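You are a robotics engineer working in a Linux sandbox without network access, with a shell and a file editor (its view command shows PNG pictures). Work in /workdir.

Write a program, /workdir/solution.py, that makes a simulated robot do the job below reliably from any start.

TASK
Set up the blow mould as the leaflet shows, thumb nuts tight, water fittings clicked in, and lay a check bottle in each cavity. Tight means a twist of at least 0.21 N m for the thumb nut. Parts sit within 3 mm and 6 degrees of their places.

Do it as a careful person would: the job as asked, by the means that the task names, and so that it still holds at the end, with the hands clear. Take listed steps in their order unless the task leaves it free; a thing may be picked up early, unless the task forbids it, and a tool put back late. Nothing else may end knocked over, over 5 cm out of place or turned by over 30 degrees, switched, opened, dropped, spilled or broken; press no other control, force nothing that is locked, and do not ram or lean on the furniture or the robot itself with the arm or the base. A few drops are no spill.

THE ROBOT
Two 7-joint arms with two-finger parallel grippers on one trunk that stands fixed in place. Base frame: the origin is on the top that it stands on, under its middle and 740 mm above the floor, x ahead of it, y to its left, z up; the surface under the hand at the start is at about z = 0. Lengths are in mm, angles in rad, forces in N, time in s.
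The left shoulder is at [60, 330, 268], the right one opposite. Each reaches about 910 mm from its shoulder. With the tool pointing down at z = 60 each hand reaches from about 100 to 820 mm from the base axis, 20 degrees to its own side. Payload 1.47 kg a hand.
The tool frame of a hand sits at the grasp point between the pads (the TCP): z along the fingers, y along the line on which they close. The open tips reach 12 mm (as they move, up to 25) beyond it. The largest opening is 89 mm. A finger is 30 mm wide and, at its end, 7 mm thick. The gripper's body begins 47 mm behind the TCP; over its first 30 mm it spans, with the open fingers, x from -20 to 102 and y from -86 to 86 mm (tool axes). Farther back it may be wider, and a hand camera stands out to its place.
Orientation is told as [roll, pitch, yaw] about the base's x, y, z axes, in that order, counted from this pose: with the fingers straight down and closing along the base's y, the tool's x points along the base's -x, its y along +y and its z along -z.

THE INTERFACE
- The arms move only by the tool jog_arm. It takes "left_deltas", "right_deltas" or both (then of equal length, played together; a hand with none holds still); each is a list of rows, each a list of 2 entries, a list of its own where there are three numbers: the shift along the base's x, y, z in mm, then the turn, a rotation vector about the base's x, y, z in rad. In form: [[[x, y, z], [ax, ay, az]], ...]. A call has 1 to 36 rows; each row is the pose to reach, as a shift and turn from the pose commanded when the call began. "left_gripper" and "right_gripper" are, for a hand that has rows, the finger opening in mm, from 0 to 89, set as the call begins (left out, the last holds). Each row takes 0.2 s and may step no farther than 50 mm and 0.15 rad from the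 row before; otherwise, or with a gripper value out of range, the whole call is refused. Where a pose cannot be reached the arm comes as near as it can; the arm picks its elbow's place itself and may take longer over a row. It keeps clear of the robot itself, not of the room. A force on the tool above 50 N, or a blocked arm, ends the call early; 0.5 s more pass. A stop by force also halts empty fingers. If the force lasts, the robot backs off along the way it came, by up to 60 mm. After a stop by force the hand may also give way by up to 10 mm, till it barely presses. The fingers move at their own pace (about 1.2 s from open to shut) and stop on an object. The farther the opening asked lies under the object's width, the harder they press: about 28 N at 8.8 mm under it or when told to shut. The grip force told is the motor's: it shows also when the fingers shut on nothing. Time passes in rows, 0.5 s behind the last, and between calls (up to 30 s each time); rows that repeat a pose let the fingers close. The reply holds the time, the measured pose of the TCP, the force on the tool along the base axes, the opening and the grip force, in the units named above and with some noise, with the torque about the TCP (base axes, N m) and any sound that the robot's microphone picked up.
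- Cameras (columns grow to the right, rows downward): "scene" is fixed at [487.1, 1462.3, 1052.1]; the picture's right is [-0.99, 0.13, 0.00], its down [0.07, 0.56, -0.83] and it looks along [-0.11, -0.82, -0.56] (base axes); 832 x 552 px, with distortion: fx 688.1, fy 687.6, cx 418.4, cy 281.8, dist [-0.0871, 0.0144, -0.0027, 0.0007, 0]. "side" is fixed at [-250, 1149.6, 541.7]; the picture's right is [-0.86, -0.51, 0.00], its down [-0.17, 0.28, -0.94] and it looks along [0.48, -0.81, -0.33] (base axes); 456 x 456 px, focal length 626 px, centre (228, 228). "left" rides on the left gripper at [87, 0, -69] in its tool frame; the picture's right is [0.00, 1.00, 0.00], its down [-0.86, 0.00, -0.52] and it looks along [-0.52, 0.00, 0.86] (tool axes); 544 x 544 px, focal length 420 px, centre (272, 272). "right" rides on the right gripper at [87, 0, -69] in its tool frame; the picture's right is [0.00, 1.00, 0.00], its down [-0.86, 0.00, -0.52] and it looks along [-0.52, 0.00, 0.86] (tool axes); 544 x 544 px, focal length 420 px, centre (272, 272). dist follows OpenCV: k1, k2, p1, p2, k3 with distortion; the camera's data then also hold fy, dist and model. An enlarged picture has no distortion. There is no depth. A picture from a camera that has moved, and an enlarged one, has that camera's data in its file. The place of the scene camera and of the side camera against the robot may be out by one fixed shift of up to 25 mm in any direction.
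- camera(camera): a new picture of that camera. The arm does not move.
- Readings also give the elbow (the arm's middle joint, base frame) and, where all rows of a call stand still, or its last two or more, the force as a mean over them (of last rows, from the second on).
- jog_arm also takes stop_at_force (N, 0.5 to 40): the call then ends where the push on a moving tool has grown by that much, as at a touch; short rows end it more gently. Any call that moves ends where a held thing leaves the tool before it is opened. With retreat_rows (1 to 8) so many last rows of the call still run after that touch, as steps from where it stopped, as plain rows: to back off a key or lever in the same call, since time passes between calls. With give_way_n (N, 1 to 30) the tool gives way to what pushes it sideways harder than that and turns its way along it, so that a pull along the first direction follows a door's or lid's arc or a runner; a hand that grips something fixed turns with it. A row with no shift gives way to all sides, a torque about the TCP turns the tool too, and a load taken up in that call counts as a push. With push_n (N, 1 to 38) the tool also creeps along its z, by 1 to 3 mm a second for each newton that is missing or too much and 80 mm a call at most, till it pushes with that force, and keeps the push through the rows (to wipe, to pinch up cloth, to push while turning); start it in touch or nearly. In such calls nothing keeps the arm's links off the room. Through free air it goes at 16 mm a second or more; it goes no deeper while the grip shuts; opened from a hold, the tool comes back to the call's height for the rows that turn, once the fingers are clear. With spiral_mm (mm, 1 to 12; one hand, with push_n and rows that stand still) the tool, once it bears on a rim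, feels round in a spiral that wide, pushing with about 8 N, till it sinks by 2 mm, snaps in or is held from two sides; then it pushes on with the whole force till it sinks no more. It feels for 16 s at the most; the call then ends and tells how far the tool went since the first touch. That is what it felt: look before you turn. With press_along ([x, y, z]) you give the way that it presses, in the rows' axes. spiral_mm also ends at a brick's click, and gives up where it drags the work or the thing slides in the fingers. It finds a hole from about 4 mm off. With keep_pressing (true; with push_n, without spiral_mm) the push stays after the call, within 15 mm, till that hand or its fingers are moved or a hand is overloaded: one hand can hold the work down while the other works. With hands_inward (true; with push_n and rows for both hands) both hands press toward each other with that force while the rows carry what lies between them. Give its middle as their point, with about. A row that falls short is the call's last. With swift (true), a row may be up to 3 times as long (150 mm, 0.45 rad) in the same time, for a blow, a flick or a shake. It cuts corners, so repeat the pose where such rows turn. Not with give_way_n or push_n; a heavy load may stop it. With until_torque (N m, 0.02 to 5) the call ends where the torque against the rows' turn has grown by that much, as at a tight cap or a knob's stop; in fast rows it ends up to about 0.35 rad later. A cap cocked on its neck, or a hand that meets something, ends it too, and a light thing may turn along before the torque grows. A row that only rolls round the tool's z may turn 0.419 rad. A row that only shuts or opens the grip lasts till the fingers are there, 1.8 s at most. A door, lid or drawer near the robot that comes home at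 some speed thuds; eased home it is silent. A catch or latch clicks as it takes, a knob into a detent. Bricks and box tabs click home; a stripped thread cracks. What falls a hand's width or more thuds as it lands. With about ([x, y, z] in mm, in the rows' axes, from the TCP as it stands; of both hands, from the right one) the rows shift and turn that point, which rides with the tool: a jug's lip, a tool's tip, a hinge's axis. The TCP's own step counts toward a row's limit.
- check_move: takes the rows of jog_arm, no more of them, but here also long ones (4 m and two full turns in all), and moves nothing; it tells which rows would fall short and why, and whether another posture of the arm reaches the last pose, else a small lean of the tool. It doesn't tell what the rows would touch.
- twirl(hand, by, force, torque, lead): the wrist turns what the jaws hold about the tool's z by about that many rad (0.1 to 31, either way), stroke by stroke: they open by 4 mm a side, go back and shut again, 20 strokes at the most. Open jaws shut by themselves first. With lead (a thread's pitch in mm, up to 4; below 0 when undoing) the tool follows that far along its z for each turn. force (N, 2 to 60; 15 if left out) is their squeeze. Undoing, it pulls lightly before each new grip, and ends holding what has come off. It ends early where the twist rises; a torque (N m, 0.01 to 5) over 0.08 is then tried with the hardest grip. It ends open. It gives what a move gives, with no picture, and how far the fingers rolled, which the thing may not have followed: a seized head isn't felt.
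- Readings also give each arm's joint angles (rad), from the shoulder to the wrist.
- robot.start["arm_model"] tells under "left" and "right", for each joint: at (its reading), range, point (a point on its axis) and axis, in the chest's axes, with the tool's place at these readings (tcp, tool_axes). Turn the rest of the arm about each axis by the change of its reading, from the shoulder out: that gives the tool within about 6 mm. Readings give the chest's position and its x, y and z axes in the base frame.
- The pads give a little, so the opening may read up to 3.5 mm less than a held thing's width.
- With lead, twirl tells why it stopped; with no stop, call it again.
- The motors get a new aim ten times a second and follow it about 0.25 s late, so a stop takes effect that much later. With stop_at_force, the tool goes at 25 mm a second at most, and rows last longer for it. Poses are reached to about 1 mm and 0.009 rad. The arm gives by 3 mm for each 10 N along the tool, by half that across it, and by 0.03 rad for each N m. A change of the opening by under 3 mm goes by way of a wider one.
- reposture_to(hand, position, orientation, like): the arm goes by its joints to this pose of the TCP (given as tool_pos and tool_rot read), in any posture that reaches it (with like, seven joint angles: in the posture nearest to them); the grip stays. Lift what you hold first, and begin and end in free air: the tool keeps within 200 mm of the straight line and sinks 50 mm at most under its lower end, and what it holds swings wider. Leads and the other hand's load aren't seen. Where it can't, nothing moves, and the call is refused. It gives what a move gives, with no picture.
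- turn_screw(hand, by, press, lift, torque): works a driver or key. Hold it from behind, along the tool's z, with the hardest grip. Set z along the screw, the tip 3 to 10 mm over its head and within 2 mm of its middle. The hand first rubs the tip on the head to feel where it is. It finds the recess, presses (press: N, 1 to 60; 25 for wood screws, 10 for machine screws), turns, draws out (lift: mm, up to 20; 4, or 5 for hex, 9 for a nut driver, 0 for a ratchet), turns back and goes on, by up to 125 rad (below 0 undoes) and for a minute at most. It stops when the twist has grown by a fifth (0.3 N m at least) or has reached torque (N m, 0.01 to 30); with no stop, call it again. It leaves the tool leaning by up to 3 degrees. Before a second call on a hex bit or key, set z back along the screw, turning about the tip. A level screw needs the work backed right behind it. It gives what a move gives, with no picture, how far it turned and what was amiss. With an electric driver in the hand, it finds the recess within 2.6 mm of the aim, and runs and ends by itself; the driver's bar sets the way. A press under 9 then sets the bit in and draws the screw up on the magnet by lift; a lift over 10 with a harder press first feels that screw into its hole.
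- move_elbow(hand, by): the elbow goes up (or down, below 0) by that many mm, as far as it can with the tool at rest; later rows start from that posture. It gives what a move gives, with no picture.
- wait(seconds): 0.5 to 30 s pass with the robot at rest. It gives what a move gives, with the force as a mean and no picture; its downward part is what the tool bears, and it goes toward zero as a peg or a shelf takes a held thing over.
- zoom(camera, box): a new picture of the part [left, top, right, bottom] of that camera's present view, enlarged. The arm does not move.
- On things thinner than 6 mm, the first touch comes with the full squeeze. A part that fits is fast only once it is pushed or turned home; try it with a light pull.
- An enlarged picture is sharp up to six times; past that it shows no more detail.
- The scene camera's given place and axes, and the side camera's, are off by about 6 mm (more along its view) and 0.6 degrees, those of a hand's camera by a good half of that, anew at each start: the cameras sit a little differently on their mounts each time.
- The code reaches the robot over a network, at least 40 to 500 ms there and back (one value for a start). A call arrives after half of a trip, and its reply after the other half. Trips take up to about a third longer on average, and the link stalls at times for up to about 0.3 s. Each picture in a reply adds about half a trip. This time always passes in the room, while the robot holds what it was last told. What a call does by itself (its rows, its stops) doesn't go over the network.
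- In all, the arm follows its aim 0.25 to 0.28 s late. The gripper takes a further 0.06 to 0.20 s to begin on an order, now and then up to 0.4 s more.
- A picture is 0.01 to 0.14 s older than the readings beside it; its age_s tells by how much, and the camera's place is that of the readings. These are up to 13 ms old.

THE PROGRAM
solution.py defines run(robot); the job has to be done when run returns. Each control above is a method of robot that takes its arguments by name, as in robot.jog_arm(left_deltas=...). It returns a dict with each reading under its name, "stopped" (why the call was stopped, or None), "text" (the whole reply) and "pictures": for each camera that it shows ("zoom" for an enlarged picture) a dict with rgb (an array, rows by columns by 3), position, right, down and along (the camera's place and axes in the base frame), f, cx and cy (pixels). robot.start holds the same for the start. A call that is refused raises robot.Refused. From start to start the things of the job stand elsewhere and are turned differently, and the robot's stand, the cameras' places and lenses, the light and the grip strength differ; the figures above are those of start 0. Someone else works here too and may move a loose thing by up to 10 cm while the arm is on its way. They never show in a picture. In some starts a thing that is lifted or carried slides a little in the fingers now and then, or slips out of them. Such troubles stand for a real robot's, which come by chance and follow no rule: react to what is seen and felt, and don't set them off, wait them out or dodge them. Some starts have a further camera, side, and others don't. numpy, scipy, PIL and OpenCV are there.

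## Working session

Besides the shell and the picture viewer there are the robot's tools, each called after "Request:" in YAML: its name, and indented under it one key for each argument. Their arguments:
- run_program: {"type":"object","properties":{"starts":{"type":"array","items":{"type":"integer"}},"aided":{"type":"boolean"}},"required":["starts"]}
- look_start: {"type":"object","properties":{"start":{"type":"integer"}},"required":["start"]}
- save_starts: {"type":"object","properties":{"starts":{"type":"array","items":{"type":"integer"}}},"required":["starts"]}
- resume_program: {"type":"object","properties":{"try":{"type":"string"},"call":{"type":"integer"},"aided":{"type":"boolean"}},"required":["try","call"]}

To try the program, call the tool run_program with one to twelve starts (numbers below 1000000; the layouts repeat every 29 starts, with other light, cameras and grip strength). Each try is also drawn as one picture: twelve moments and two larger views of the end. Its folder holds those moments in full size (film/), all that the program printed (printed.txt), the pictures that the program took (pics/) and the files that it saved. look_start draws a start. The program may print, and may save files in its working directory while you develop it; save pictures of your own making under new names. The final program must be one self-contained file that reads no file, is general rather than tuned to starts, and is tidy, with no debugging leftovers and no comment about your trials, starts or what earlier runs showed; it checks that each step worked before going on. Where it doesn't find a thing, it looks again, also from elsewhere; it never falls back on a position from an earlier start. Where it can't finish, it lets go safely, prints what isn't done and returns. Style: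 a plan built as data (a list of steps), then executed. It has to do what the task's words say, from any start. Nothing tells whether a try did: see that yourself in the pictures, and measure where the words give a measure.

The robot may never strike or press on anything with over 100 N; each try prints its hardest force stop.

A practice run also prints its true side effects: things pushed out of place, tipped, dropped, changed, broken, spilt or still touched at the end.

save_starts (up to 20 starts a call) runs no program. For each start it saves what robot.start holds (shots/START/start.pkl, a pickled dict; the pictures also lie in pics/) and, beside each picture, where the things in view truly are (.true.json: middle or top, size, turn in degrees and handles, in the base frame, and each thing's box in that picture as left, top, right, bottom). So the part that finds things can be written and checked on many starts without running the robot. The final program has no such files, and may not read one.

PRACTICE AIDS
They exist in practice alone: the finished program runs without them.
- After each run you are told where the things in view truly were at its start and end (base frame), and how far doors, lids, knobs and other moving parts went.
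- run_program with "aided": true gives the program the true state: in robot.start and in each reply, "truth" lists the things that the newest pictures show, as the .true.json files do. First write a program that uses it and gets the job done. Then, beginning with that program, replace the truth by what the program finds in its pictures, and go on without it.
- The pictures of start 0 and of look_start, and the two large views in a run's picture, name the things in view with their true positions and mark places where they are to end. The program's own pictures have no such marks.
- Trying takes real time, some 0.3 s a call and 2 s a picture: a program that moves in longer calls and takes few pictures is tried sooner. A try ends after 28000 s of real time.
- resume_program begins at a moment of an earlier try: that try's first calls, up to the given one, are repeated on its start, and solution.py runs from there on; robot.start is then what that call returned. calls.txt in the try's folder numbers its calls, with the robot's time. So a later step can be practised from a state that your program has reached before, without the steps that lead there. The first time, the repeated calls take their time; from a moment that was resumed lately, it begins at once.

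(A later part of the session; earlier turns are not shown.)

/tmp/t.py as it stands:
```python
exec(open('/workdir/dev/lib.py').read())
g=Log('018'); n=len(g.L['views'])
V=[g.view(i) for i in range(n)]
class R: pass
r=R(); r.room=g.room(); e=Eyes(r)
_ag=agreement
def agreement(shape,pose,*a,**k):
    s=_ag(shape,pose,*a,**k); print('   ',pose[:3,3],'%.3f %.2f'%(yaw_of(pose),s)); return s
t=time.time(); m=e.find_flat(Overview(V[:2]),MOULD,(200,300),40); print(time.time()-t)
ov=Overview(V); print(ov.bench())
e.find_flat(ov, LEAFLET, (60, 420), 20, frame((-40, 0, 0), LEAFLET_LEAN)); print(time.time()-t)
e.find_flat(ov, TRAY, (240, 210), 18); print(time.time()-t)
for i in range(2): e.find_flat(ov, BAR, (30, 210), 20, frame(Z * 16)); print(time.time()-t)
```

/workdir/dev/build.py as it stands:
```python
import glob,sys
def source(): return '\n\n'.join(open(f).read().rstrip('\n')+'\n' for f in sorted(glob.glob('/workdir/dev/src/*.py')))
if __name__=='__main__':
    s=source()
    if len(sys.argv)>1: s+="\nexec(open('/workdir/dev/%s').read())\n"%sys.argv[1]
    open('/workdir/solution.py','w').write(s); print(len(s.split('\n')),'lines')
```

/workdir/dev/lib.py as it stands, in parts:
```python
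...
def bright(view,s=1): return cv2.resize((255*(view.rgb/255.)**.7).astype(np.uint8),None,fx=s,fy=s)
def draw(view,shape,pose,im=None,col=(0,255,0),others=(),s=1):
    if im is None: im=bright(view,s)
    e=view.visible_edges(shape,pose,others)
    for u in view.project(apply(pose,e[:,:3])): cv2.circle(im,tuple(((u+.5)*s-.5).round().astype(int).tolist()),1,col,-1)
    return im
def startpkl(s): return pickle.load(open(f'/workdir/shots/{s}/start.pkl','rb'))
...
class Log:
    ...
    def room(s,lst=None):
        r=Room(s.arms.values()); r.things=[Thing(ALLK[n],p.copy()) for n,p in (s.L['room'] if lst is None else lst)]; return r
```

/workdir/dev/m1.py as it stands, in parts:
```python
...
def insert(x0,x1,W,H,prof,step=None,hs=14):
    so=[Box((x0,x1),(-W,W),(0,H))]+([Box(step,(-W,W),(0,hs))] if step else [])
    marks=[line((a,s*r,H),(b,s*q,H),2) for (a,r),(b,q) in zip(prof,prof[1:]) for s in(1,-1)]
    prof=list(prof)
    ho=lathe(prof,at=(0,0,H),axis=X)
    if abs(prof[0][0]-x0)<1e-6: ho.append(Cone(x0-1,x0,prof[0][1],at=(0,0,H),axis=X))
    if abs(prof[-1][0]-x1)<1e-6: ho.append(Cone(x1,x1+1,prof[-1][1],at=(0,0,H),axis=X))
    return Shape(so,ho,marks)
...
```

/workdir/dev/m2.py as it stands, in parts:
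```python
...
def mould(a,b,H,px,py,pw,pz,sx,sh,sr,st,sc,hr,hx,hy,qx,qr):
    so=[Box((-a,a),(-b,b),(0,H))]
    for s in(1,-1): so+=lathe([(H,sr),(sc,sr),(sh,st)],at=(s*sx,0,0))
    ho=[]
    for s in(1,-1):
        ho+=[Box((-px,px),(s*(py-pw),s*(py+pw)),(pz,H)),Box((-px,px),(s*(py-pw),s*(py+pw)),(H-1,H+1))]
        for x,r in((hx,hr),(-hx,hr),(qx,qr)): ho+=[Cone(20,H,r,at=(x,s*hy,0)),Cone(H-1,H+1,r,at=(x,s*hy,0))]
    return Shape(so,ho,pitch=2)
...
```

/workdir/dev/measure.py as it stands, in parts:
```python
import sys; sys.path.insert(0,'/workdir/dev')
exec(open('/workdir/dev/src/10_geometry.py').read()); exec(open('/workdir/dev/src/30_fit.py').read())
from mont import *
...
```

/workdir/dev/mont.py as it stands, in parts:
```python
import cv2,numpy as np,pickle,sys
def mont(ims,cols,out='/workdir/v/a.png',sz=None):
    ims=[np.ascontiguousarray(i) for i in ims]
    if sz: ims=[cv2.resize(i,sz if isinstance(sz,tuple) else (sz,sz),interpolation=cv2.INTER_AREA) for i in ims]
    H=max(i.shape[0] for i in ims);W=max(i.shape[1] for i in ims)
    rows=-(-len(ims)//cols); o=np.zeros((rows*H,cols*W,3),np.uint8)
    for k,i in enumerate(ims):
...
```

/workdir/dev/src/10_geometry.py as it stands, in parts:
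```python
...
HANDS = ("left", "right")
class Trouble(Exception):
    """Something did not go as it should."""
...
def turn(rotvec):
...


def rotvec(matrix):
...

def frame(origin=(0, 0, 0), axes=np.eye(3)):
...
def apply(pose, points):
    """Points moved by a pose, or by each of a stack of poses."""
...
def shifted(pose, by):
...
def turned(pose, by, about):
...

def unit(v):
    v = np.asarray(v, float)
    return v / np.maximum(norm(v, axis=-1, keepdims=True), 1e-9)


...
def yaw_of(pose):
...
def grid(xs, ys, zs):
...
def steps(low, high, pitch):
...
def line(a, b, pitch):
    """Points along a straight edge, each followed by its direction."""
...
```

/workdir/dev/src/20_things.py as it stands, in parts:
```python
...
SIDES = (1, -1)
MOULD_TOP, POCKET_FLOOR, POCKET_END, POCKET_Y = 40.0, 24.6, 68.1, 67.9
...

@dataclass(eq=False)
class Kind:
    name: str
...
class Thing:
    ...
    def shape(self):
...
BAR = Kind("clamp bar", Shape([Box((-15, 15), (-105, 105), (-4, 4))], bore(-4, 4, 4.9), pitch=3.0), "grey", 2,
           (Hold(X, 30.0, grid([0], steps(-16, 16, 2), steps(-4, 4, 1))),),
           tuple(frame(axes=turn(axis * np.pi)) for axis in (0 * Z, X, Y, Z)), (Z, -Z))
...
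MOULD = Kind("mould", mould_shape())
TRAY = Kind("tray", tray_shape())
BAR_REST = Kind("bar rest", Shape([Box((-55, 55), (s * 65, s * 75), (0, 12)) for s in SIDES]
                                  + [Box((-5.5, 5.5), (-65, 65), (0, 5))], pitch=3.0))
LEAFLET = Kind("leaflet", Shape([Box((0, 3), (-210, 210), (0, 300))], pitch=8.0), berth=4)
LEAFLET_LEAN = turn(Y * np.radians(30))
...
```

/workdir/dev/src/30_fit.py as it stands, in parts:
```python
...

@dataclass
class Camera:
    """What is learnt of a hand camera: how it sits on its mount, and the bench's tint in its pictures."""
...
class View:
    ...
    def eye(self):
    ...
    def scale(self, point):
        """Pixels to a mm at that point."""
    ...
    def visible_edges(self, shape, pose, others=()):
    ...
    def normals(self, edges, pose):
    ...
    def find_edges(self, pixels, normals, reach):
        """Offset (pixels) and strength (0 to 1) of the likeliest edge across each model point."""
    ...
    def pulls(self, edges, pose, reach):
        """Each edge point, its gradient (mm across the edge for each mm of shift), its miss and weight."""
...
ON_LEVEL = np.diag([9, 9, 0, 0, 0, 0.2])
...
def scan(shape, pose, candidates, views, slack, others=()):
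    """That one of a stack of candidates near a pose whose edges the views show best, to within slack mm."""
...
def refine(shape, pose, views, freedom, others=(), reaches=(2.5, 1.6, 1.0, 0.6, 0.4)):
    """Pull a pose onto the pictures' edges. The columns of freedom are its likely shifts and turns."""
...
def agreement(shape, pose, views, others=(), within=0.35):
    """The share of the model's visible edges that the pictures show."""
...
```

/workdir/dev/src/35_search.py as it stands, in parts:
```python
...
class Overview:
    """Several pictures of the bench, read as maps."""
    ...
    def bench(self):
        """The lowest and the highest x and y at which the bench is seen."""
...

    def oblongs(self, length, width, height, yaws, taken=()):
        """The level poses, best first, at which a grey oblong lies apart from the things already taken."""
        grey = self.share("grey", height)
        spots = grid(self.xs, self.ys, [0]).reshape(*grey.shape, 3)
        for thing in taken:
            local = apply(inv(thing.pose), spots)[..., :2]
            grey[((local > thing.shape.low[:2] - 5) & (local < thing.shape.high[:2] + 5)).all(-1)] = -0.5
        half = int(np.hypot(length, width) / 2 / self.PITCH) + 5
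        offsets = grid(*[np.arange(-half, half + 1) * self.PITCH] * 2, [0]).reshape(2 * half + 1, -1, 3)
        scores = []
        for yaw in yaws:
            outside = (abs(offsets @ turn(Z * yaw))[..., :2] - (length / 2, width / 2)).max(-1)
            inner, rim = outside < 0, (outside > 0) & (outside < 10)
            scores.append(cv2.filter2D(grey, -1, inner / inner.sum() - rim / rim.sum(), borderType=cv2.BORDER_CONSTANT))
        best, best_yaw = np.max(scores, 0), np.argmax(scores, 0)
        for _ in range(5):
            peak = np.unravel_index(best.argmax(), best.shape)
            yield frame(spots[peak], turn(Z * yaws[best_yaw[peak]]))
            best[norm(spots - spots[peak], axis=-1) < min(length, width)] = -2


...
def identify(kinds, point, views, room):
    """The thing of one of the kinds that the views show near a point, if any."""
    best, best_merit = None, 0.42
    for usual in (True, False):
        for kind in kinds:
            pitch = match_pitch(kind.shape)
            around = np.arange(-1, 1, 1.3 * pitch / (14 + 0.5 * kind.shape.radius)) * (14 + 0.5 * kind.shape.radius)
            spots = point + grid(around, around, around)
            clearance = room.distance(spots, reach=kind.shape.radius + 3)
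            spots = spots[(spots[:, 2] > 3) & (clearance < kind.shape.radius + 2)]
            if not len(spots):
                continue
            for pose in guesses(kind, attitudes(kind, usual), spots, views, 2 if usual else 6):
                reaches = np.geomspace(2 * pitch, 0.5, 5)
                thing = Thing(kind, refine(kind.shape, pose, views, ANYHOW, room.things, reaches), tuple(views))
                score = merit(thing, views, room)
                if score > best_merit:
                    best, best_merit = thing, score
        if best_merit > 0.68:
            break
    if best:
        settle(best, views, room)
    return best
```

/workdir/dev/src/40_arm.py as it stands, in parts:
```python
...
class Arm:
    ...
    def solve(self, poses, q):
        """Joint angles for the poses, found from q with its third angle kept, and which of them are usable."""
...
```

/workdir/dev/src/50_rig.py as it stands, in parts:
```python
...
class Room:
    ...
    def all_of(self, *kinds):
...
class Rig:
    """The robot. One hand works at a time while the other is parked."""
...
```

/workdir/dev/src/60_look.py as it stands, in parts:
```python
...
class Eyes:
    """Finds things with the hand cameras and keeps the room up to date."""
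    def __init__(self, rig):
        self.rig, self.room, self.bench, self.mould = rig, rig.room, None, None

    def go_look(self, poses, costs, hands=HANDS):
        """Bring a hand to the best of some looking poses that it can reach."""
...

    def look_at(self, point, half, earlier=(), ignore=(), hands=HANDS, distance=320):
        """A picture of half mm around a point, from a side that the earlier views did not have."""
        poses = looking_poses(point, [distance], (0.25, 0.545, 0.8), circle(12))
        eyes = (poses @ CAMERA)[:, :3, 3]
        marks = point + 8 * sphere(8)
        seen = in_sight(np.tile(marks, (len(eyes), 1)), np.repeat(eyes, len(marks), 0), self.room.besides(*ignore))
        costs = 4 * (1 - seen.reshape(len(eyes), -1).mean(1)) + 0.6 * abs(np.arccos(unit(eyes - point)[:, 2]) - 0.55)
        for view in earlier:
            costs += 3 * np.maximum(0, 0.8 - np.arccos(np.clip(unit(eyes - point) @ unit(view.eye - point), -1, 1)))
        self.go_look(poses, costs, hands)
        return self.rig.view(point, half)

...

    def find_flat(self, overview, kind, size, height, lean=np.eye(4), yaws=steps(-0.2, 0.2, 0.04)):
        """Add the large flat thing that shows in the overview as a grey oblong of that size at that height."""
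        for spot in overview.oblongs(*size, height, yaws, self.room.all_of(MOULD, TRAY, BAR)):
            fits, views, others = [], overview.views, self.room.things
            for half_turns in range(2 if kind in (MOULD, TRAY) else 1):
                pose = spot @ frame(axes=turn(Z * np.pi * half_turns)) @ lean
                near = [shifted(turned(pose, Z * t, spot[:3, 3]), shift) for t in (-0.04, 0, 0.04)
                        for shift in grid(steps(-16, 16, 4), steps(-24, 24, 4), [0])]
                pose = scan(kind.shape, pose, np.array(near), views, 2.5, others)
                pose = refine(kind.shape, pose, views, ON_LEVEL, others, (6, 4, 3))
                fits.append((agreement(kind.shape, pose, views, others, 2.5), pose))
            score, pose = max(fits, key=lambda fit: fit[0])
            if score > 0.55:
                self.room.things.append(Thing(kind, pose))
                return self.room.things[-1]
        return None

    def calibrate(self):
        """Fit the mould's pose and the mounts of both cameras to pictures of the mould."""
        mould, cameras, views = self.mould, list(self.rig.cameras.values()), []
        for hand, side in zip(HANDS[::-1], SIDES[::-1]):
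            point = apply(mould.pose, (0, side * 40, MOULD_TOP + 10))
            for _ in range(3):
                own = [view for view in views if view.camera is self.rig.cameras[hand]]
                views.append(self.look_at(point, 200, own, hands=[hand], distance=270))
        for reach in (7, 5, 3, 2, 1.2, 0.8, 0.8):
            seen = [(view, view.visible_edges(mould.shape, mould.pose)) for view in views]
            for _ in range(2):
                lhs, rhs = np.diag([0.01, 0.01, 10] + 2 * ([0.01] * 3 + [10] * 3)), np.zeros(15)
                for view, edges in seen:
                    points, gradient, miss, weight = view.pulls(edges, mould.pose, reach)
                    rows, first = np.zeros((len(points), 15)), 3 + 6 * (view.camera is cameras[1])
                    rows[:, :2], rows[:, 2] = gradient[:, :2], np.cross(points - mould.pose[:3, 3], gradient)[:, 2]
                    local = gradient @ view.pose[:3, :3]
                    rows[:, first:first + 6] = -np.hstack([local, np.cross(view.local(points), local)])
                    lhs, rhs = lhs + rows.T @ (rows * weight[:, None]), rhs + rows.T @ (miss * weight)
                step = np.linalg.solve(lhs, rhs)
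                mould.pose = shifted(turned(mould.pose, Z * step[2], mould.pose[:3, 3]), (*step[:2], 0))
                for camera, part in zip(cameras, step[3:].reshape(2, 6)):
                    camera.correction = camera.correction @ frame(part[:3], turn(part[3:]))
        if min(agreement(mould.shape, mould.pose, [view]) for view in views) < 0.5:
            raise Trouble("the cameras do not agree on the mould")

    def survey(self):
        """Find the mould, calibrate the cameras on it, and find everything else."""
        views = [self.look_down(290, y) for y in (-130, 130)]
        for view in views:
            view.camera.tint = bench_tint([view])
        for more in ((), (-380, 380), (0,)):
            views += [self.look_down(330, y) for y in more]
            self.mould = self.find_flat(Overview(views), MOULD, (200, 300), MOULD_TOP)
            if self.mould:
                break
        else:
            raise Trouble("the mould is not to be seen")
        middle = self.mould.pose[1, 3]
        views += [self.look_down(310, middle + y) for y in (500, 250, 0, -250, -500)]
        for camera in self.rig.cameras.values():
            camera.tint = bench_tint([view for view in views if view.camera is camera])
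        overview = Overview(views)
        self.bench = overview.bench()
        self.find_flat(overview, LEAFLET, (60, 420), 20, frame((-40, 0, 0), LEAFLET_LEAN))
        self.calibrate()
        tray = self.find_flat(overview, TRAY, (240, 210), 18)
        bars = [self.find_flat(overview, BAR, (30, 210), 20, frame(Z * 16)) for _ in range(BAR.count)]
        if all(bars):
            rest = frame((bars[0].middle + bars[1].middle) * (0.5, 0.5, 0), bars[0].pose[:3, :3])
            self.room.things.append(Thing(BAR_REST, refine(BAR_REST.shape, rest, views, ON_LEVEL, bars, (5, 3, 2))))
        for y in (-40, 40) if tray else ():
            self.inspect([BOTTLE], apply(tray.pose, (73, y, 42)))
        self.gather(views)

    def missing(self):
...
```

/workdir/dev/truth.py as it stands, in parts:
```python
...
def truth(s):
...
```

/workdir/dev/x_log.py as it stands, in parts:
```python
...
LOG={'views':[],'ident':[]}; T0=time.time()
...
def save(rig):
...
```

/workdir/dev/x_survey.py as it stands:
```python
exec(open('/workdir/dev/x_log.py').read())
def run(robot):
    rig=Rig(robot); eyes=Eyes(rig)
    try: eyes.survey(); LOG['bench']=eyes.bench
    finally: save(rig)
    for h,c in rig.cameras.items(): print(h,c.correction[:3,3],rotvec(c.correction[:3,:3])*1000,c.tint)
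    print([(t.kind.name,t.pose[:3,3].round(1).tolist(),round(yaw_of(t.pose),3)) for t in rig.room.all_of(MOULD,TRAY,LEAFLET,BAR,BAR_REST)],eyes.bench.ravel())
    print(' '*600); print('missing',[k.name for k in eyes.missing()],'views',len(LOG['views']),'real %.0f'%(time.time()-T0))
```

```bash
cd /workdir && cat >> /tmp/t.py <<'E'
ims=[]
for v in V:
    im=draw(v,LEAFLET.shape,frame((552,52,0),turn(Z*.043)@LEAFLET_LEAN),s=2)
    im=draw(v,LEAFLET.shape,frame((565,50.6,0),LEAFLET_LEAN),im,(255,0,0),s=2)
    ims.append(im[850:])
mont(ims,1)
E
python3 /tmp/t.py >/dev/null; python3 - <<'E'
import sys; sys.path.insert(0,'/workdir/dev')
from truth import truth
for l in range(0,29,3): print([(t['name'],t['centre'],t.get('yaw')) for t in truth(l) if t['name'] not in ('base insert','neck insert','body insert','thumb nut','guide pin','guide bush','check bottle','blue water fitting','red water fitting')])
E
```

```text
[('clamp bar', [449.0, 101.0, 16.0], -87.0), ('clamp bar', [513.0, 104.0, 16.0], -87.0)]
[('clamp bar', [447.0, -236.0, 16.0], -90.0), ('clamp bar', [511.0, -235.0, 16.0], -90.0)]
[('clamp bar', [453.0, 10.0, 16.0], -90.0), ('clamp bar', [517.0, 10.0, 16.0], -90.0)]
[('clamp bar', [449.0, -10.0, 16.0], -93.0), ('clamp bar', [513.0, -13.0, 16.0], -93.0)]
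[('clamp bar', [460.0, -69.0, 16.0], -90.0), ('clamp bar', [524.0, -68.0, 16.0], -90.0)]
[('clamp bar', [453.0, 52.0, 16.0], -89.0), ('clamp bar', [517.0, 53.0, 16.0], -89.0)]
[('clamp bar', [450.0, 313.0, 16.0], -90.0), ('clamp bar', [514.0, 313.0, 16.0], -90.0)]
[('clamp bar', [453.0, 110.0, 16.0], -90.0), ('clamp bar', [517.0, 110.0, 16.0], -90.0)]
[('clamp bar', [448.0, 294.0, 16.0], -90.0), ('clamp bar', [512.0, 294.0, 16.0], -90.0)]
[('clamp bar', [454.0, 221.0, 16.0], -93.0), ('clamp bar', [518.0, 218.0, 16.0], -93.0)]
```

View /workdir/v/a.png

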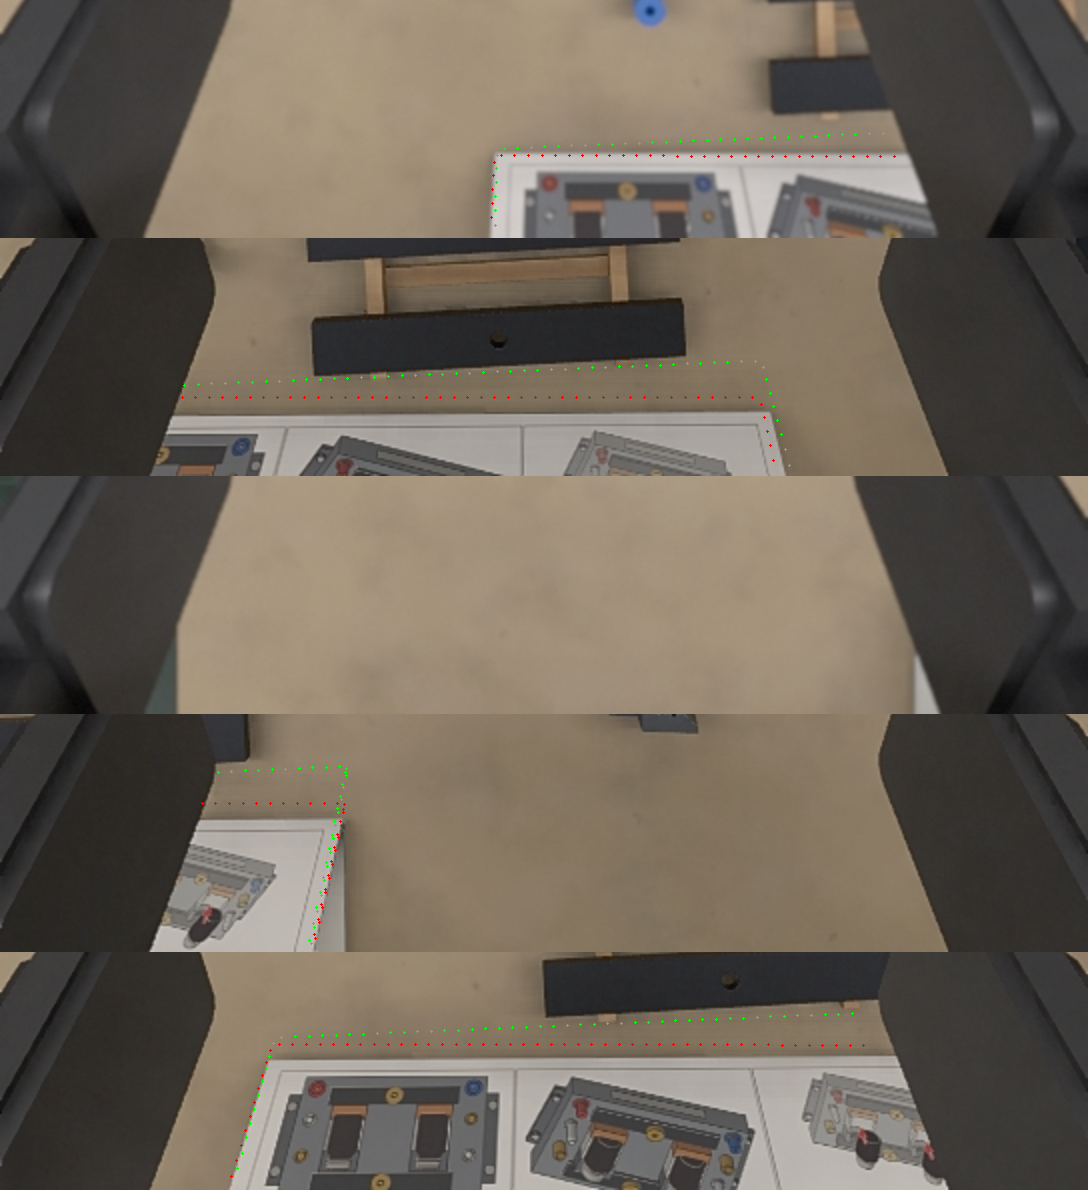

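```bash
cd /workdir && python3 - <<'E'
p='dev/src/60_look.py'; s=open(p).read()
old=s[s.index("    def find_flat("):s.index("    def calibrate(")]
new='''    def fit_flat(self, kind, pose, views, span):
        """How well, and at what level pose within span mm of a guess, a large thing suits the views."""
        others = [thing for thing in self.room.things if thing.kind is not kind or kind is BAR]
        near = [shifted(turned(pose, Z * t, pose[:3, 3]), shift) for t in (-0.04, 0, 0.04)
                for shift in grid(*[steps(-span, span, 4)] * 2, [0])]
        pose = scan(kind.shape, pose, np.array(near), views, 2.5, others)
        pose = refine(kind.shape, pose, views, ON_LEVEL, others, (6, 4, 3))
        return agreement(kind.shape, pose, views, others, 2.5), pose

    def find_flat(self, overview, kind, height, level=0.0):
        """Add the large flat thing whose top, at that height, shows in the overview as a grey oblong."""
        top = kind.shape.solids[0]
        for spot in overview.oblongs(*(top.high - top.low)[:2], height, self.room.all_of(MOULD, TRAY, BAR)):
            fits = [self.fit_flat(kind, spot @ frame(Z * level, turn(Z * yaw)), overview.views, 24)
                    for yaw in ((0,) if kind is BAR else (0, np.pi))]
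            score, pose = max(fits, key=lambda fit: fit[0])
            if score > 0.55:
                self.room.things.append(Thing(kind, pose))
                return self.room.things[-1]
        return None

'''
s=s.replace(old,new)
s=s.replace("MOULD, (200, 300), MOULD_TOP)","MOULD, MOULD_TOP)")
old=s[s.index("        overview = Overview(views)\n"):s.index("        if all(bars):")]
new='''        behind = frame(self.mould.pose[:3, 3] + 260 * X, LEAFLET_LEAN)
        leaflet = Thing(LEAFLET, self.fit_flat(LEAFLET, behind, views, 40)[1])
        self.room.things.append(leaflet)
        self.calibrate()
        leaflet.pose = self.fit_flat(LEAFLET, leaflet.pose, views, 12)[1]
        overview = Overview(views)
        self.bench = overview.bench()
        tray = self.find_flat(overview, TRAY, 18)
        bars = [self.find_flat(overview, BAR, 20, level=16) for _ in range(BAR.count)]
'''
s=s.replace(old,new); open(p,'w').write(s)
p='dev/src/35_search.py'; s=open(p).read()
s=s.replace("def oblongs(self, length, width, height, yaws, taken=()):","def oblongs(self, length, width, height, taken=()):")
s=s.replace("        scores = []\n        for yaw in yaws:","        scores, yaws = [], steps(-0.2, 0.2, 0.04)\n        for yaw in yaws:")
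open(p,'w').write(s)
E
python3 dev/build.py x_survey.py
```

```text
1306 lines
```

Request:
run_program:
  starts: [0]
  aided: true

```text
start 0: the program ran to its end; ended at 257 s after 131 calls; force stops 0; side effects: none; picture: runs/019_start0/film.png
truly, at the start (base frame, mm): base insert middle [375.0, 320.0, 19.0], turned -179.0 degrees; base insert middle [265.0, 438.0, 19.0], turned 93.0 degrees; body insert middle [122.0, 65.0, 19.0], turned -82.0 degrees; body insert middle [127.0, 200.0, 19.0], turned -66.0 degrees; neck insert middle [235.0, 290.0, 19.0], turned 119.0 degrees; neck insert middle [474.0, 439.0, 19.0], turned 177.0 degrees; clamp bar middle [449.0, 101.0, 16.0], turned -87.0 degrees; guide pin middle [132.0, -72.0, 28.0], turned 15.0 degrees; guide bush middle [395.0, -116.0, 18.0], turned 48.0 degrees; check bottle middle [383.0, -221.0, 42.0], turned -90.0 degrees; clamp bar middle [513.0, 104.0, 16.0], turned -87.0 degrees; guide pin middle [424.0, -398.0, 28.0], turned 158.0 degrees; guide bush middle [467.0, -364.0, 18.0], turned -88.0 degrees; check bottle middle [383.0, -301.0, 42.0], turned -90.0 degrees; blue water fitting middle [467.0, -73.0, 18.0], turned 152.0 degrees; thumb nut middle [133.0, -208.0, 7.0], turned -129.0 degrees
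truly, at the end (base frame, mm): base insert middle [375.0, 320.0, 19.0], turned -179.0 degrees; base insert middle [265.0, 438.0, 19.0], turned 93.0 degrees; body insert middle [122.0, 65.0, 19.0], turned -82.0 degrees; body insert middle [127.0, 200.0, 19.0], turned -66.0 degrees; neck insert middle [235.0, 290.0, 19.0], turned 119.0 degrees; neck insert middle [474.0, 439.0, 19.0], turned 177.0 degrees; clamp bar middle [449.0, 101.0, 16.0], turned -87.0 degrees; guide pin middle [132.0, -72.0, 28.0], turned 15.0 degrees; guide bush middle [395.0, -116.0, 18.0], turned 48.0 degrees; check bottle middle [383.0, -221.0, 42.0], turned -90.0 degrees; clamp bar middle [513.0, 104.0, 16.0], turned -87.0 degrees; guide pin middle [424.0, -398.0, 28.0], turned 158.0 degrees; guide bush middle [467.0, -364.0, 18.0], turned -88.0 degrees; check bottle middle [383.0, -301.0, 42.0], turned -90.0 degrees; thumb nut middle [292.0, -130.0, 12.0], turned 87.0 degrees; blue water fitting middle [467.0, -73.0, 18.0], turned 152.0 degrees
 -> blue water fitting [467.  -71.7  18. ] tilt 0 merit 0.89 0.2s
  identify#3 ['red'] [ 108. -158.   15.] -> red water fitting [ 113.2 -149.3   18. ] tilt 0 merit 0.84 0.2s
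  identify#4 ['base'] [372. 320.  15.] -> base insert [375.1 320.4  19.6] tilt 0 merit 0.83 0.4s
  identify#5 ['base'] [270. 418.  15.] -> base insert [264.5 438.7  19.4] tilt 0 merit 0.84 0.3s
  identify#6 ['nut', 'bush'] [ 135. -210.   15.] -> thumb nut [ 132.7 -207.1    7. ] tilt 0 merit 0.86 0.3s
  identify#7 ['nut', 'bush'] [ 291. -134.   15.] -> thumb nut [ 291.7 -127.9    8.4] tilt 21 merit 0.77 0.5s
  identify#8 ['bush'] [ 470. -363.   15.] -> guide bush [ 467.2 -363.1   17.5] tilt 0 merit 0.68 0.2s
  identify#9 ['bush'] [ 397. -116.   15.] -> guide bush [ 394.6 -115.2   17.5] tilt 0 merit 0.71 0.4s
  identify#10 ['neck', 'body', 'pin'] [122.  71.  15.] -> body insert [121.8  65.4  19. ] tilt 0 merit 0.82 0.9s
  identify#11 ['neck', 'body', 'pin'] [128. 202.  15.] -> body insert [126.1 199.9  19. ] tilt 0 merit 0.83 0.9s
  identify#12 ['neck', 'pin'] [237. 292.  15.] -> neck insert [234.7 289.9  19. ] tilt 0 merit 0.81 0.6s
  identify#13 ['neck', 'pin'] [477. 440.  15.] -> neck insert [473.3 439.8  19. ] tilt 0 merit 0.73 0.6s
  identify#14 ['pin'] [ 295. -104.   23.] -> guide pin [ 266.9 -113.7   35.9] tilt 35 merit 0.47 1.9s
  identify#15 ['pin'] [305. 208.  23.] -> None 1.6s
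  identify#16 ['pin'] [131. -71.  15.] -> guide pin [131.9 -71.1  28.4] tilt 0 merit 0.76 0.2s
left [ 0.16 -2.93  6.9 ] [ 1.48 -1.97 11.65] [ 0.16 -0.24]
right [ 1.46  1.36 -0.27] [ 1.1  -7.08  5.31] [ 0.14 -0.19]
[('mould', [304.6, 50.6, 0.0], -0.005), ('leaflet', [566.0, 48.3, 0.0], -0.005), ('tray', [309.0, -260.7, 0.0], -0.005), ('clamp bar', [513.6, 103.2, 16.0], 0.044), ('clamp bar', [449.4, 100.4, 16.0], 0.042), ('bar rest', [481.4, 101.7, 0.0], 0.045)] [ -39. -600.  636.  699.]
                                                                                                                                                                                                                                                                                                                                                                                                                                                                                                                                                                                                                        
missing [] views 47 real 225
```

```bash
cd /workdir && python3 - <<'E'
p='dev/src/60_look.py'; s=open(p).read()
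old=s[s.index("    def calibrate("):s.index("    def survey(")]
new='''    def calibrate(self, wide_views):
        """Fit the mould's pose and the mounts of both cameras to pictures of the mould."""
        views = []
        for hand, side in zip(HANDS[::-1], SIDES[::-1]):
            point = apply(self.mould.pose, (0, side * 40, MOULD_TOP + 10))
            for lean in (0.25, 0.8, 0.545):
                own = [view for view in views if view.camera is self.rig.cameras[hand]]
                views.append(self.look_at(point, 200, own, hands=[hand], distance=260, lean=lean))
        adjust_cameras(self.mould, views + wide_views)
        if min(agreement(self.mould.shape, self.mould.pose, [view]) for view in views) < 0.5:
            raise Trouble("the cameras do not agree on the mould")

'''
s=s.replace(old,new)
s=s.replace("self.calibrate()","self.calibrate(views)")
s=s.replace("hands=HANDS, distance=320):","hands=HANDS, distance=320, lean=0.55):").replace("[:, 2]) - 0.55)","[:, 2]) - lean)")
open(p,'w').write(s)
p='dev/src/30_fit.py'; s=open(p).read()
s+='''

def adjust_cameras(target, views):
    """Pull a level target's pose and the mounts of the two cameras onto the edges in their pictures."""
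    for reach in (7, 5, 3, 2, 1.2, 0.8, 0.8):
        seen = [(view, view.visible_edges(target.shape, target.pose)) for view in views]
        for _ in range(2):
            lhs, rhs = np.diag([0.01, 0.01, 10] + 2 * ([0.01] * 3 + [10] * 3)), np.zeros(15)
            cameras = {}
            for view, edges in seen:
                if len(edges) > 50:
                    points, gradient, miss, weight = view.pulls(edges, target.pose, reach)
                    weight = weight * min(1, view.scale(target.middle)) ** 2
                    rows, first = np.zeros((len(points), 15)), cameras.setdefault(view.camera, 3 + 6 * len(cameras))
                    rows[:, :2], rows[:, 2] = gradient[:, :2], np.cross(points - target.pose[:3, 3], gradient)[:, 2]
                    local = gradient @ view.pose[:3, :3]
                    rows[:, first:first + 6] = -np.hstack([local, np.cross(view.local(points), local)])
                    lhs, rhs = lhs + rows.T @ (rows * weight[:, None]), rhs + rows.T @ (miss * weight)
            step = np.linalg.solve(lhs, rhs)
            target.pose = shifted(turned(target.pose, Z * step[2], target.pose[:3, 3]), (*step[:2], 0))
            for camera, first in cameras.items():
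                shift, spin = step[first:first + 6].reshape(2, 3)
                camera.correction = camera.correction @ frame(shift, turn(spin))
'''
s=s.replace("@dataclass\nclass Camera","@dataclass(eq=False)\nclass Camera")
open(p,'w').write(s)
E
cat > /tmp/t.py <<'E'
exec(open('/workdir/dev/lib.py').read())
g=Log('019'); room=g.room(); m=room.all_of(MOULD)[0]
V=[g.view(i) for i in range(13)]
for v in V: print(v.eye,v.pose[:3,2],v.camera is g.cams['left'])
for sel in (V[7:],V):
    adjust_cameras(m,sel); print(m.pose[:3,3],yaw_of(m.pose)*1000)
    for h,c in g.cams.items(): print(h,c.correction[:3,3],rotvec(c.correction[:3,:3])*1000)
    for v in V:
        p=refine(m.shape,m.pose,[v],ON_LEVEL,(),(1.2,.8,.6)); print('  ',(p-m.pose)[:2,3],'%.1f %.2f'%((yaw_of(p)-yaw_of(m.pose))*1000,agreement(m.shape,m.pose,[v])),end='')
    print()
E
python3 /tmp/t.py; grep -h -o '"name": "[^"]*"' shots/0/pics/*.true.json shots/0/*.true.json 2>/dev/null| sort | uniq -c
```

```text
[ 291.16 -128.44  500.87] [-0.   -0.01 -1.  ] False
[286.85 131.16 493.31] [-0. -0. -1.] True
[307.27 551.87 492.9 ] [-0. -0. -1.] True
[306.87 301.44 492.6 ] [-0. -0. -1.] True
[307.08  52.34 493.6 ] [-0. -0. -1.] True
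[ 310.06 -197.64  500.87] [ 0.   -0.01 -1.  ] False
[ 310.36 -448.04  500.88] [-0.   -0.01 -1.  ] False
[ 338.32 -123.69  282.73] [-0.12  0.5  -0.86] False
[403.51 107.04 282.74] [-0.37 -0.36 -0.86] False
[171.17  47.55 283.13] [ 0.49 -0.14 -0.86] False
[404.68 189.24 273.48] [-0.36 -0.36 -0.86] True
[342.19 -41.94 273.88] [-0.13  0.5  -0.86] True
[172.29 127.88 273.49] [ 0.5  -0.13 -0.86] True
[304.64  50.63   0.  ] -5.083181512230574
left [ 0.18 -2.94  6.9 ] [ 1.46 -2.01 11.66]
right [ 1.5   1.39 -0.27] [ 1.19 -7.21  5.24]
   [ 0.15 -1.76] -0.2 0.70   [ 0.6  -0.48] 1.2 0.82   [0. 0.] 0.0 0.00   [ 0.07 -0.43] 1.9 0.86   [ 0.83 -0.6 ] 0.9 0.78   [ 0.29 -1.37] 0.8 0.69   [0. 0.] 0.0 0.00   [-0.04 -0.54] -0.4 0.76   [-0.   -0.33] -0.4 0.81   [ 0.01 -0.53] -0.3 0.79   [-0.01  0.42] 0.6 0.83   [0.02 0.18] 0.6 0.89   [0.05 0.26] 0.6 0.85
[304.66  50.6    0.  ] -1.7444444756179285
left [-0.61 -1.85  6.63] [5.23 0.58 9.33]
right [-0.67  1.33 -0.13] [0.87 0.23 3.99]
   [ 0.05 -0.2 ] 0.4 0.85   [0.09 0.07] 0.5 0.88   [0. 0.] 0.0 0.00   [-0.    0.05] 1.6 0.88   [ 0.12 -0.12] -0.1 0.90   [ 0.11 -0.07] -2.9 0.83   [0. 0.] 0.0 0.00   [-0.3  -0.41] 0.4 0.76   [-0.18 -0.39] -0.1 0.78   [-0.1  -0.39] 0.3 0.79   [0.12 0.58] 0.9 0.80   [0.08 0.23] -0.3 0.87   [0.06 0.28] -0.1 0.85
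      8 "name": "base insert"
      4 "name": "blue water fitting"
      8 "name": "body insert"
      8 "name": "check bottle"
      8 "name": "clamp bar"
      8 "name": "guide bush"
      8 "name": "guide pin"
      8 "name": "neck insert"
      4 "name": "thumb nut"
```

```bash
cd /workdir && cat > /tmp/t.py <<'E'
exec(open('/workdir/dev/lib.py').read())
g=Log('019'); room=g.room(); m=room.all_of(MOULD)[0]
V=[g.view(i) for i in range(13)]
for h,c in g.cams.items():
    sel=[v for v in V if v.camera is c]
    adjust_cameras(m,sel); print(m.pose[:3,3],yaw_of(m.pose)*1000)
    print(h,c.correction[:3,3],rotvec(c.correction[:3,:3])*1000)
    for v in sel:
        p=refine(m.shape,m.pose,[v],ON_LEVEL,(),(1.2,.8,.6)); print('  ',(p-m.pose)[:2,3],'%.1f %.2f'%((yaw_of(p)-yaw_of(m.pose))*1000,agreement(m.shape,m.pose,[v])),end='')
    print()
    ims=[]
    for v in sel[-3:]:
        im=bright(v,1); e=v.visible_edges(m.shape,m.pose); pts,px,nr=v.normals(e,m.pose); o,s=v.find_edges(px,nr,3)
        for a,b,c_,d in zip(px,nr,o,s):
            if d>.6: cv2.line(im,tuple(a.round().astype(int).tolist()),tuple((a+b*c_*20).round().astype(int).tolist()),(255,0,0),1)
        ims.append(im)
    globals()['I'+h]=ims
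mont(Ileft+Iright,3)
print(startpkl(0)['pictures']['left']['right'])
E
python3 /tmp/t.py
```

```text
[304.83  50.94   0.  ] -0.5880303896971746
left [-0.78 -1.93  6.73] [4.88 1.5  8.68]
   [0.05 0.08] -0.1 0.89   [0. 0.] 0.0 0.00   [0.06 0.05] 0.9 0.88   [ 0.04 -0.19] -0.5 0.90   [0.03 0.13] 0.6 0.88   [-0.13 -0.09] -0.4 0.88   [-0.    0.02] -0.3 0.89
[304.42  50.11   0.  ] -0.8662382890219757
right [ 0.18  0.93 -0.16] [-0.42 -2.39  1.76]
   [ 0.06 -0.01] -0.5 0.85   [ 0.02 -0.13] -1.6 0.84   [0. 0.] 0.0 0.00   [-0.13 -0.01] 0.7 0.81   [0.05 0.09] 0.3 0.84   [0.07 0.08] 0.6 0.85
[-0.  1. -0.]
```

View /workdir/v/a.png

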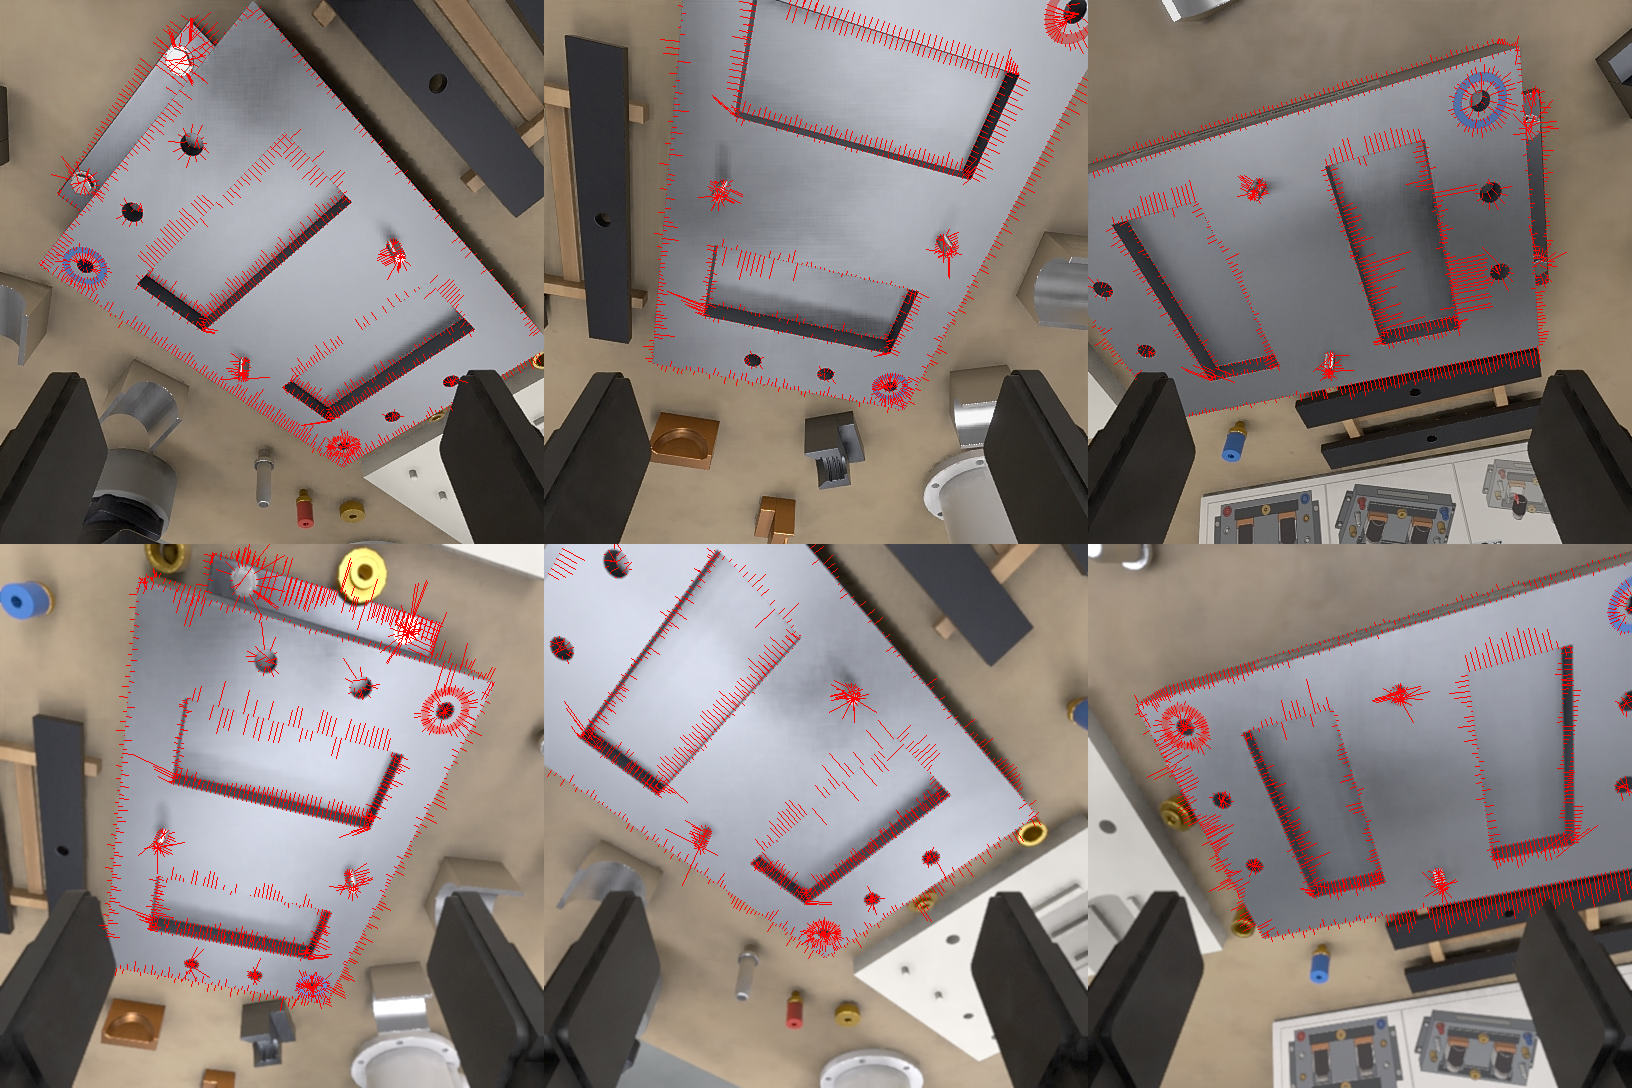

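```bash
cd /workdir && python3 - <<'E'
p='dev/src/60_look.py'; s=open(p).read()
old=s[s.index("    def calibrate("):s.index("    def survey(")]
new='''    def calibrate(self, wide_views):
        """Fit the mounts of both cameras, and the mould's pose, to pictures of the mould."""
        for hand, side in zip(HANDS[::-1], SIDES[::-1]):
            camera, views = self.rig.cameras[hand], []
            for x, y, lean in ((0, 100, 0.25), (-40, 0, 0.8), (40, -60, 0.545)):
                point = apply(self.mould.pose, (x, side * y, MOULD_TOP + 10))
                views.append(self.look_at(point, 200, views, hands=[hand], distance=260, lean=lean))
            pose = adjust_camera(MOULD.shape, self.mould.pose, views + [v for v in wide_views if v.camera is camera])
            if min(agreement(MOULD.shape, pose, [view]) for view in views) < 0.5:
                raise Trouble(f"the {hand} camera's pictures of the mould do not agree")
            self.mould_for[hand] = pose
        self.mould.pose = between(*self.mould_for.values())

'''
s=s.replace(old,new)
s=s.replace("        self.rig, self.room, self.bench, self.mould = rig, rig.room, None, None\n","        self.rig, self.room, self.bench, self.mould = rig, rig.room, None, None\n        self.mould_for = {}     # the mould's pose by each arm's own measure\n")
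open(p,'w').write(s)
p='dev/src/30_fit.py'; s=open(p).read()
s=s[:s.index("def adjust_cameras")]+'''def adjust_camera(shape, pose, views):
    """Pull a camera's mount onto the edges of a level shape in its pictures. Gives the shape's pose."""
    camera = views[0].camera
    for reach in (7, 5, 3, 2, 1.2, 0.8, 0.8):
        seen = [(view, view.visible_edges(shape, pose)) for view in views]
        for _ in range(2):
            lhs, rhs = np.diag([0.01] * 5 + [10] * 4), np.zeros(9)
            for view, edges in seen:
                if len(edges) > 50:
                    points, gradient, miss, weight = view.pulls(edges, pose, reach)
                    weight = weight * min(1, view.scale(pose[:3, 3])) ** 2
                    local = gradient @ view.pose[:3, :3]
                    rows = np.hstack([gradient[:, :2], -local, -np.cross(view.local(points), local),
                                      np.cross(points - pose[:3, 3], gradient)[:, 2:]])
                    lhs, rhs = lhs + rows.T @ (rows * weight[:, None]), rhs + rows.T @ (miss * weight)
            step = np.linalg.solve(lhs, rhs)
            pose = shifted(turned(pose, Z * step[8], pose[:3, 3]), (*step[:2], 0))
            camera.correction = camera.correction @ frame(step[2:5], turn(step[5:8]))
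    return pose
'''
open(p,'w').write(s)
p='dev/src/10_geometry.py'; s=open(p).read()
s=s.replace('''def unit(v):''','''def between(a, b, share=0.5):
    spin = rotvec(b[:3, :3] @ a[:3, :3].T)
    return shifted(turned(a, share * spin, a[:3, 3]), share * (b - a)[:3, 3])


def unit(v):''')
open(p,'w').write(s)
p='dev/src/35_search.py'; s=open(p).read()
s=s.replace("best, best_merit = None, 0.42","best, best_merit = None, 0.52")
open(p,'w').write(s)
E
cat > dev/x_survey.py <<'E'
exec(open('/workdir/dev/x_log.py').read())
def run(robot):
    rig=Rig(robot); eyes=Eyes(rig)
    try: eyes.survey(); LOG['bench']=eyes.bench
    except Trouble as e: print('TROUBLE',e)
    finally: save(rig)
    for h,c in rig.cameras.items(): print(h,c.correction[:3,3],rotvec(c.correction[:3,:3])*1000,c.tint,eyes.mould_for.get(h,np.eye(4))[:2,3],'%.1f'%(1000*yaw_of(eyes.mould_for.get(h,np.eye(4)))))
    print([(t.kind.name,t.pose[:3,3].round(1).tolist(),round(yaw_of(t.pose),3)) for t in rig.room.all_of(MOULD,TRAY,LEAFLET,BAR,BAR_REST)])
    print('\n'*1500); print('missing',[k.name for k in eyes.missing()],'views',len(LOG['views']),'real %.0f'%(time.time()-T0))
E
python3 dev/build.py x_survey.py
```

```text
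1320 lines
```

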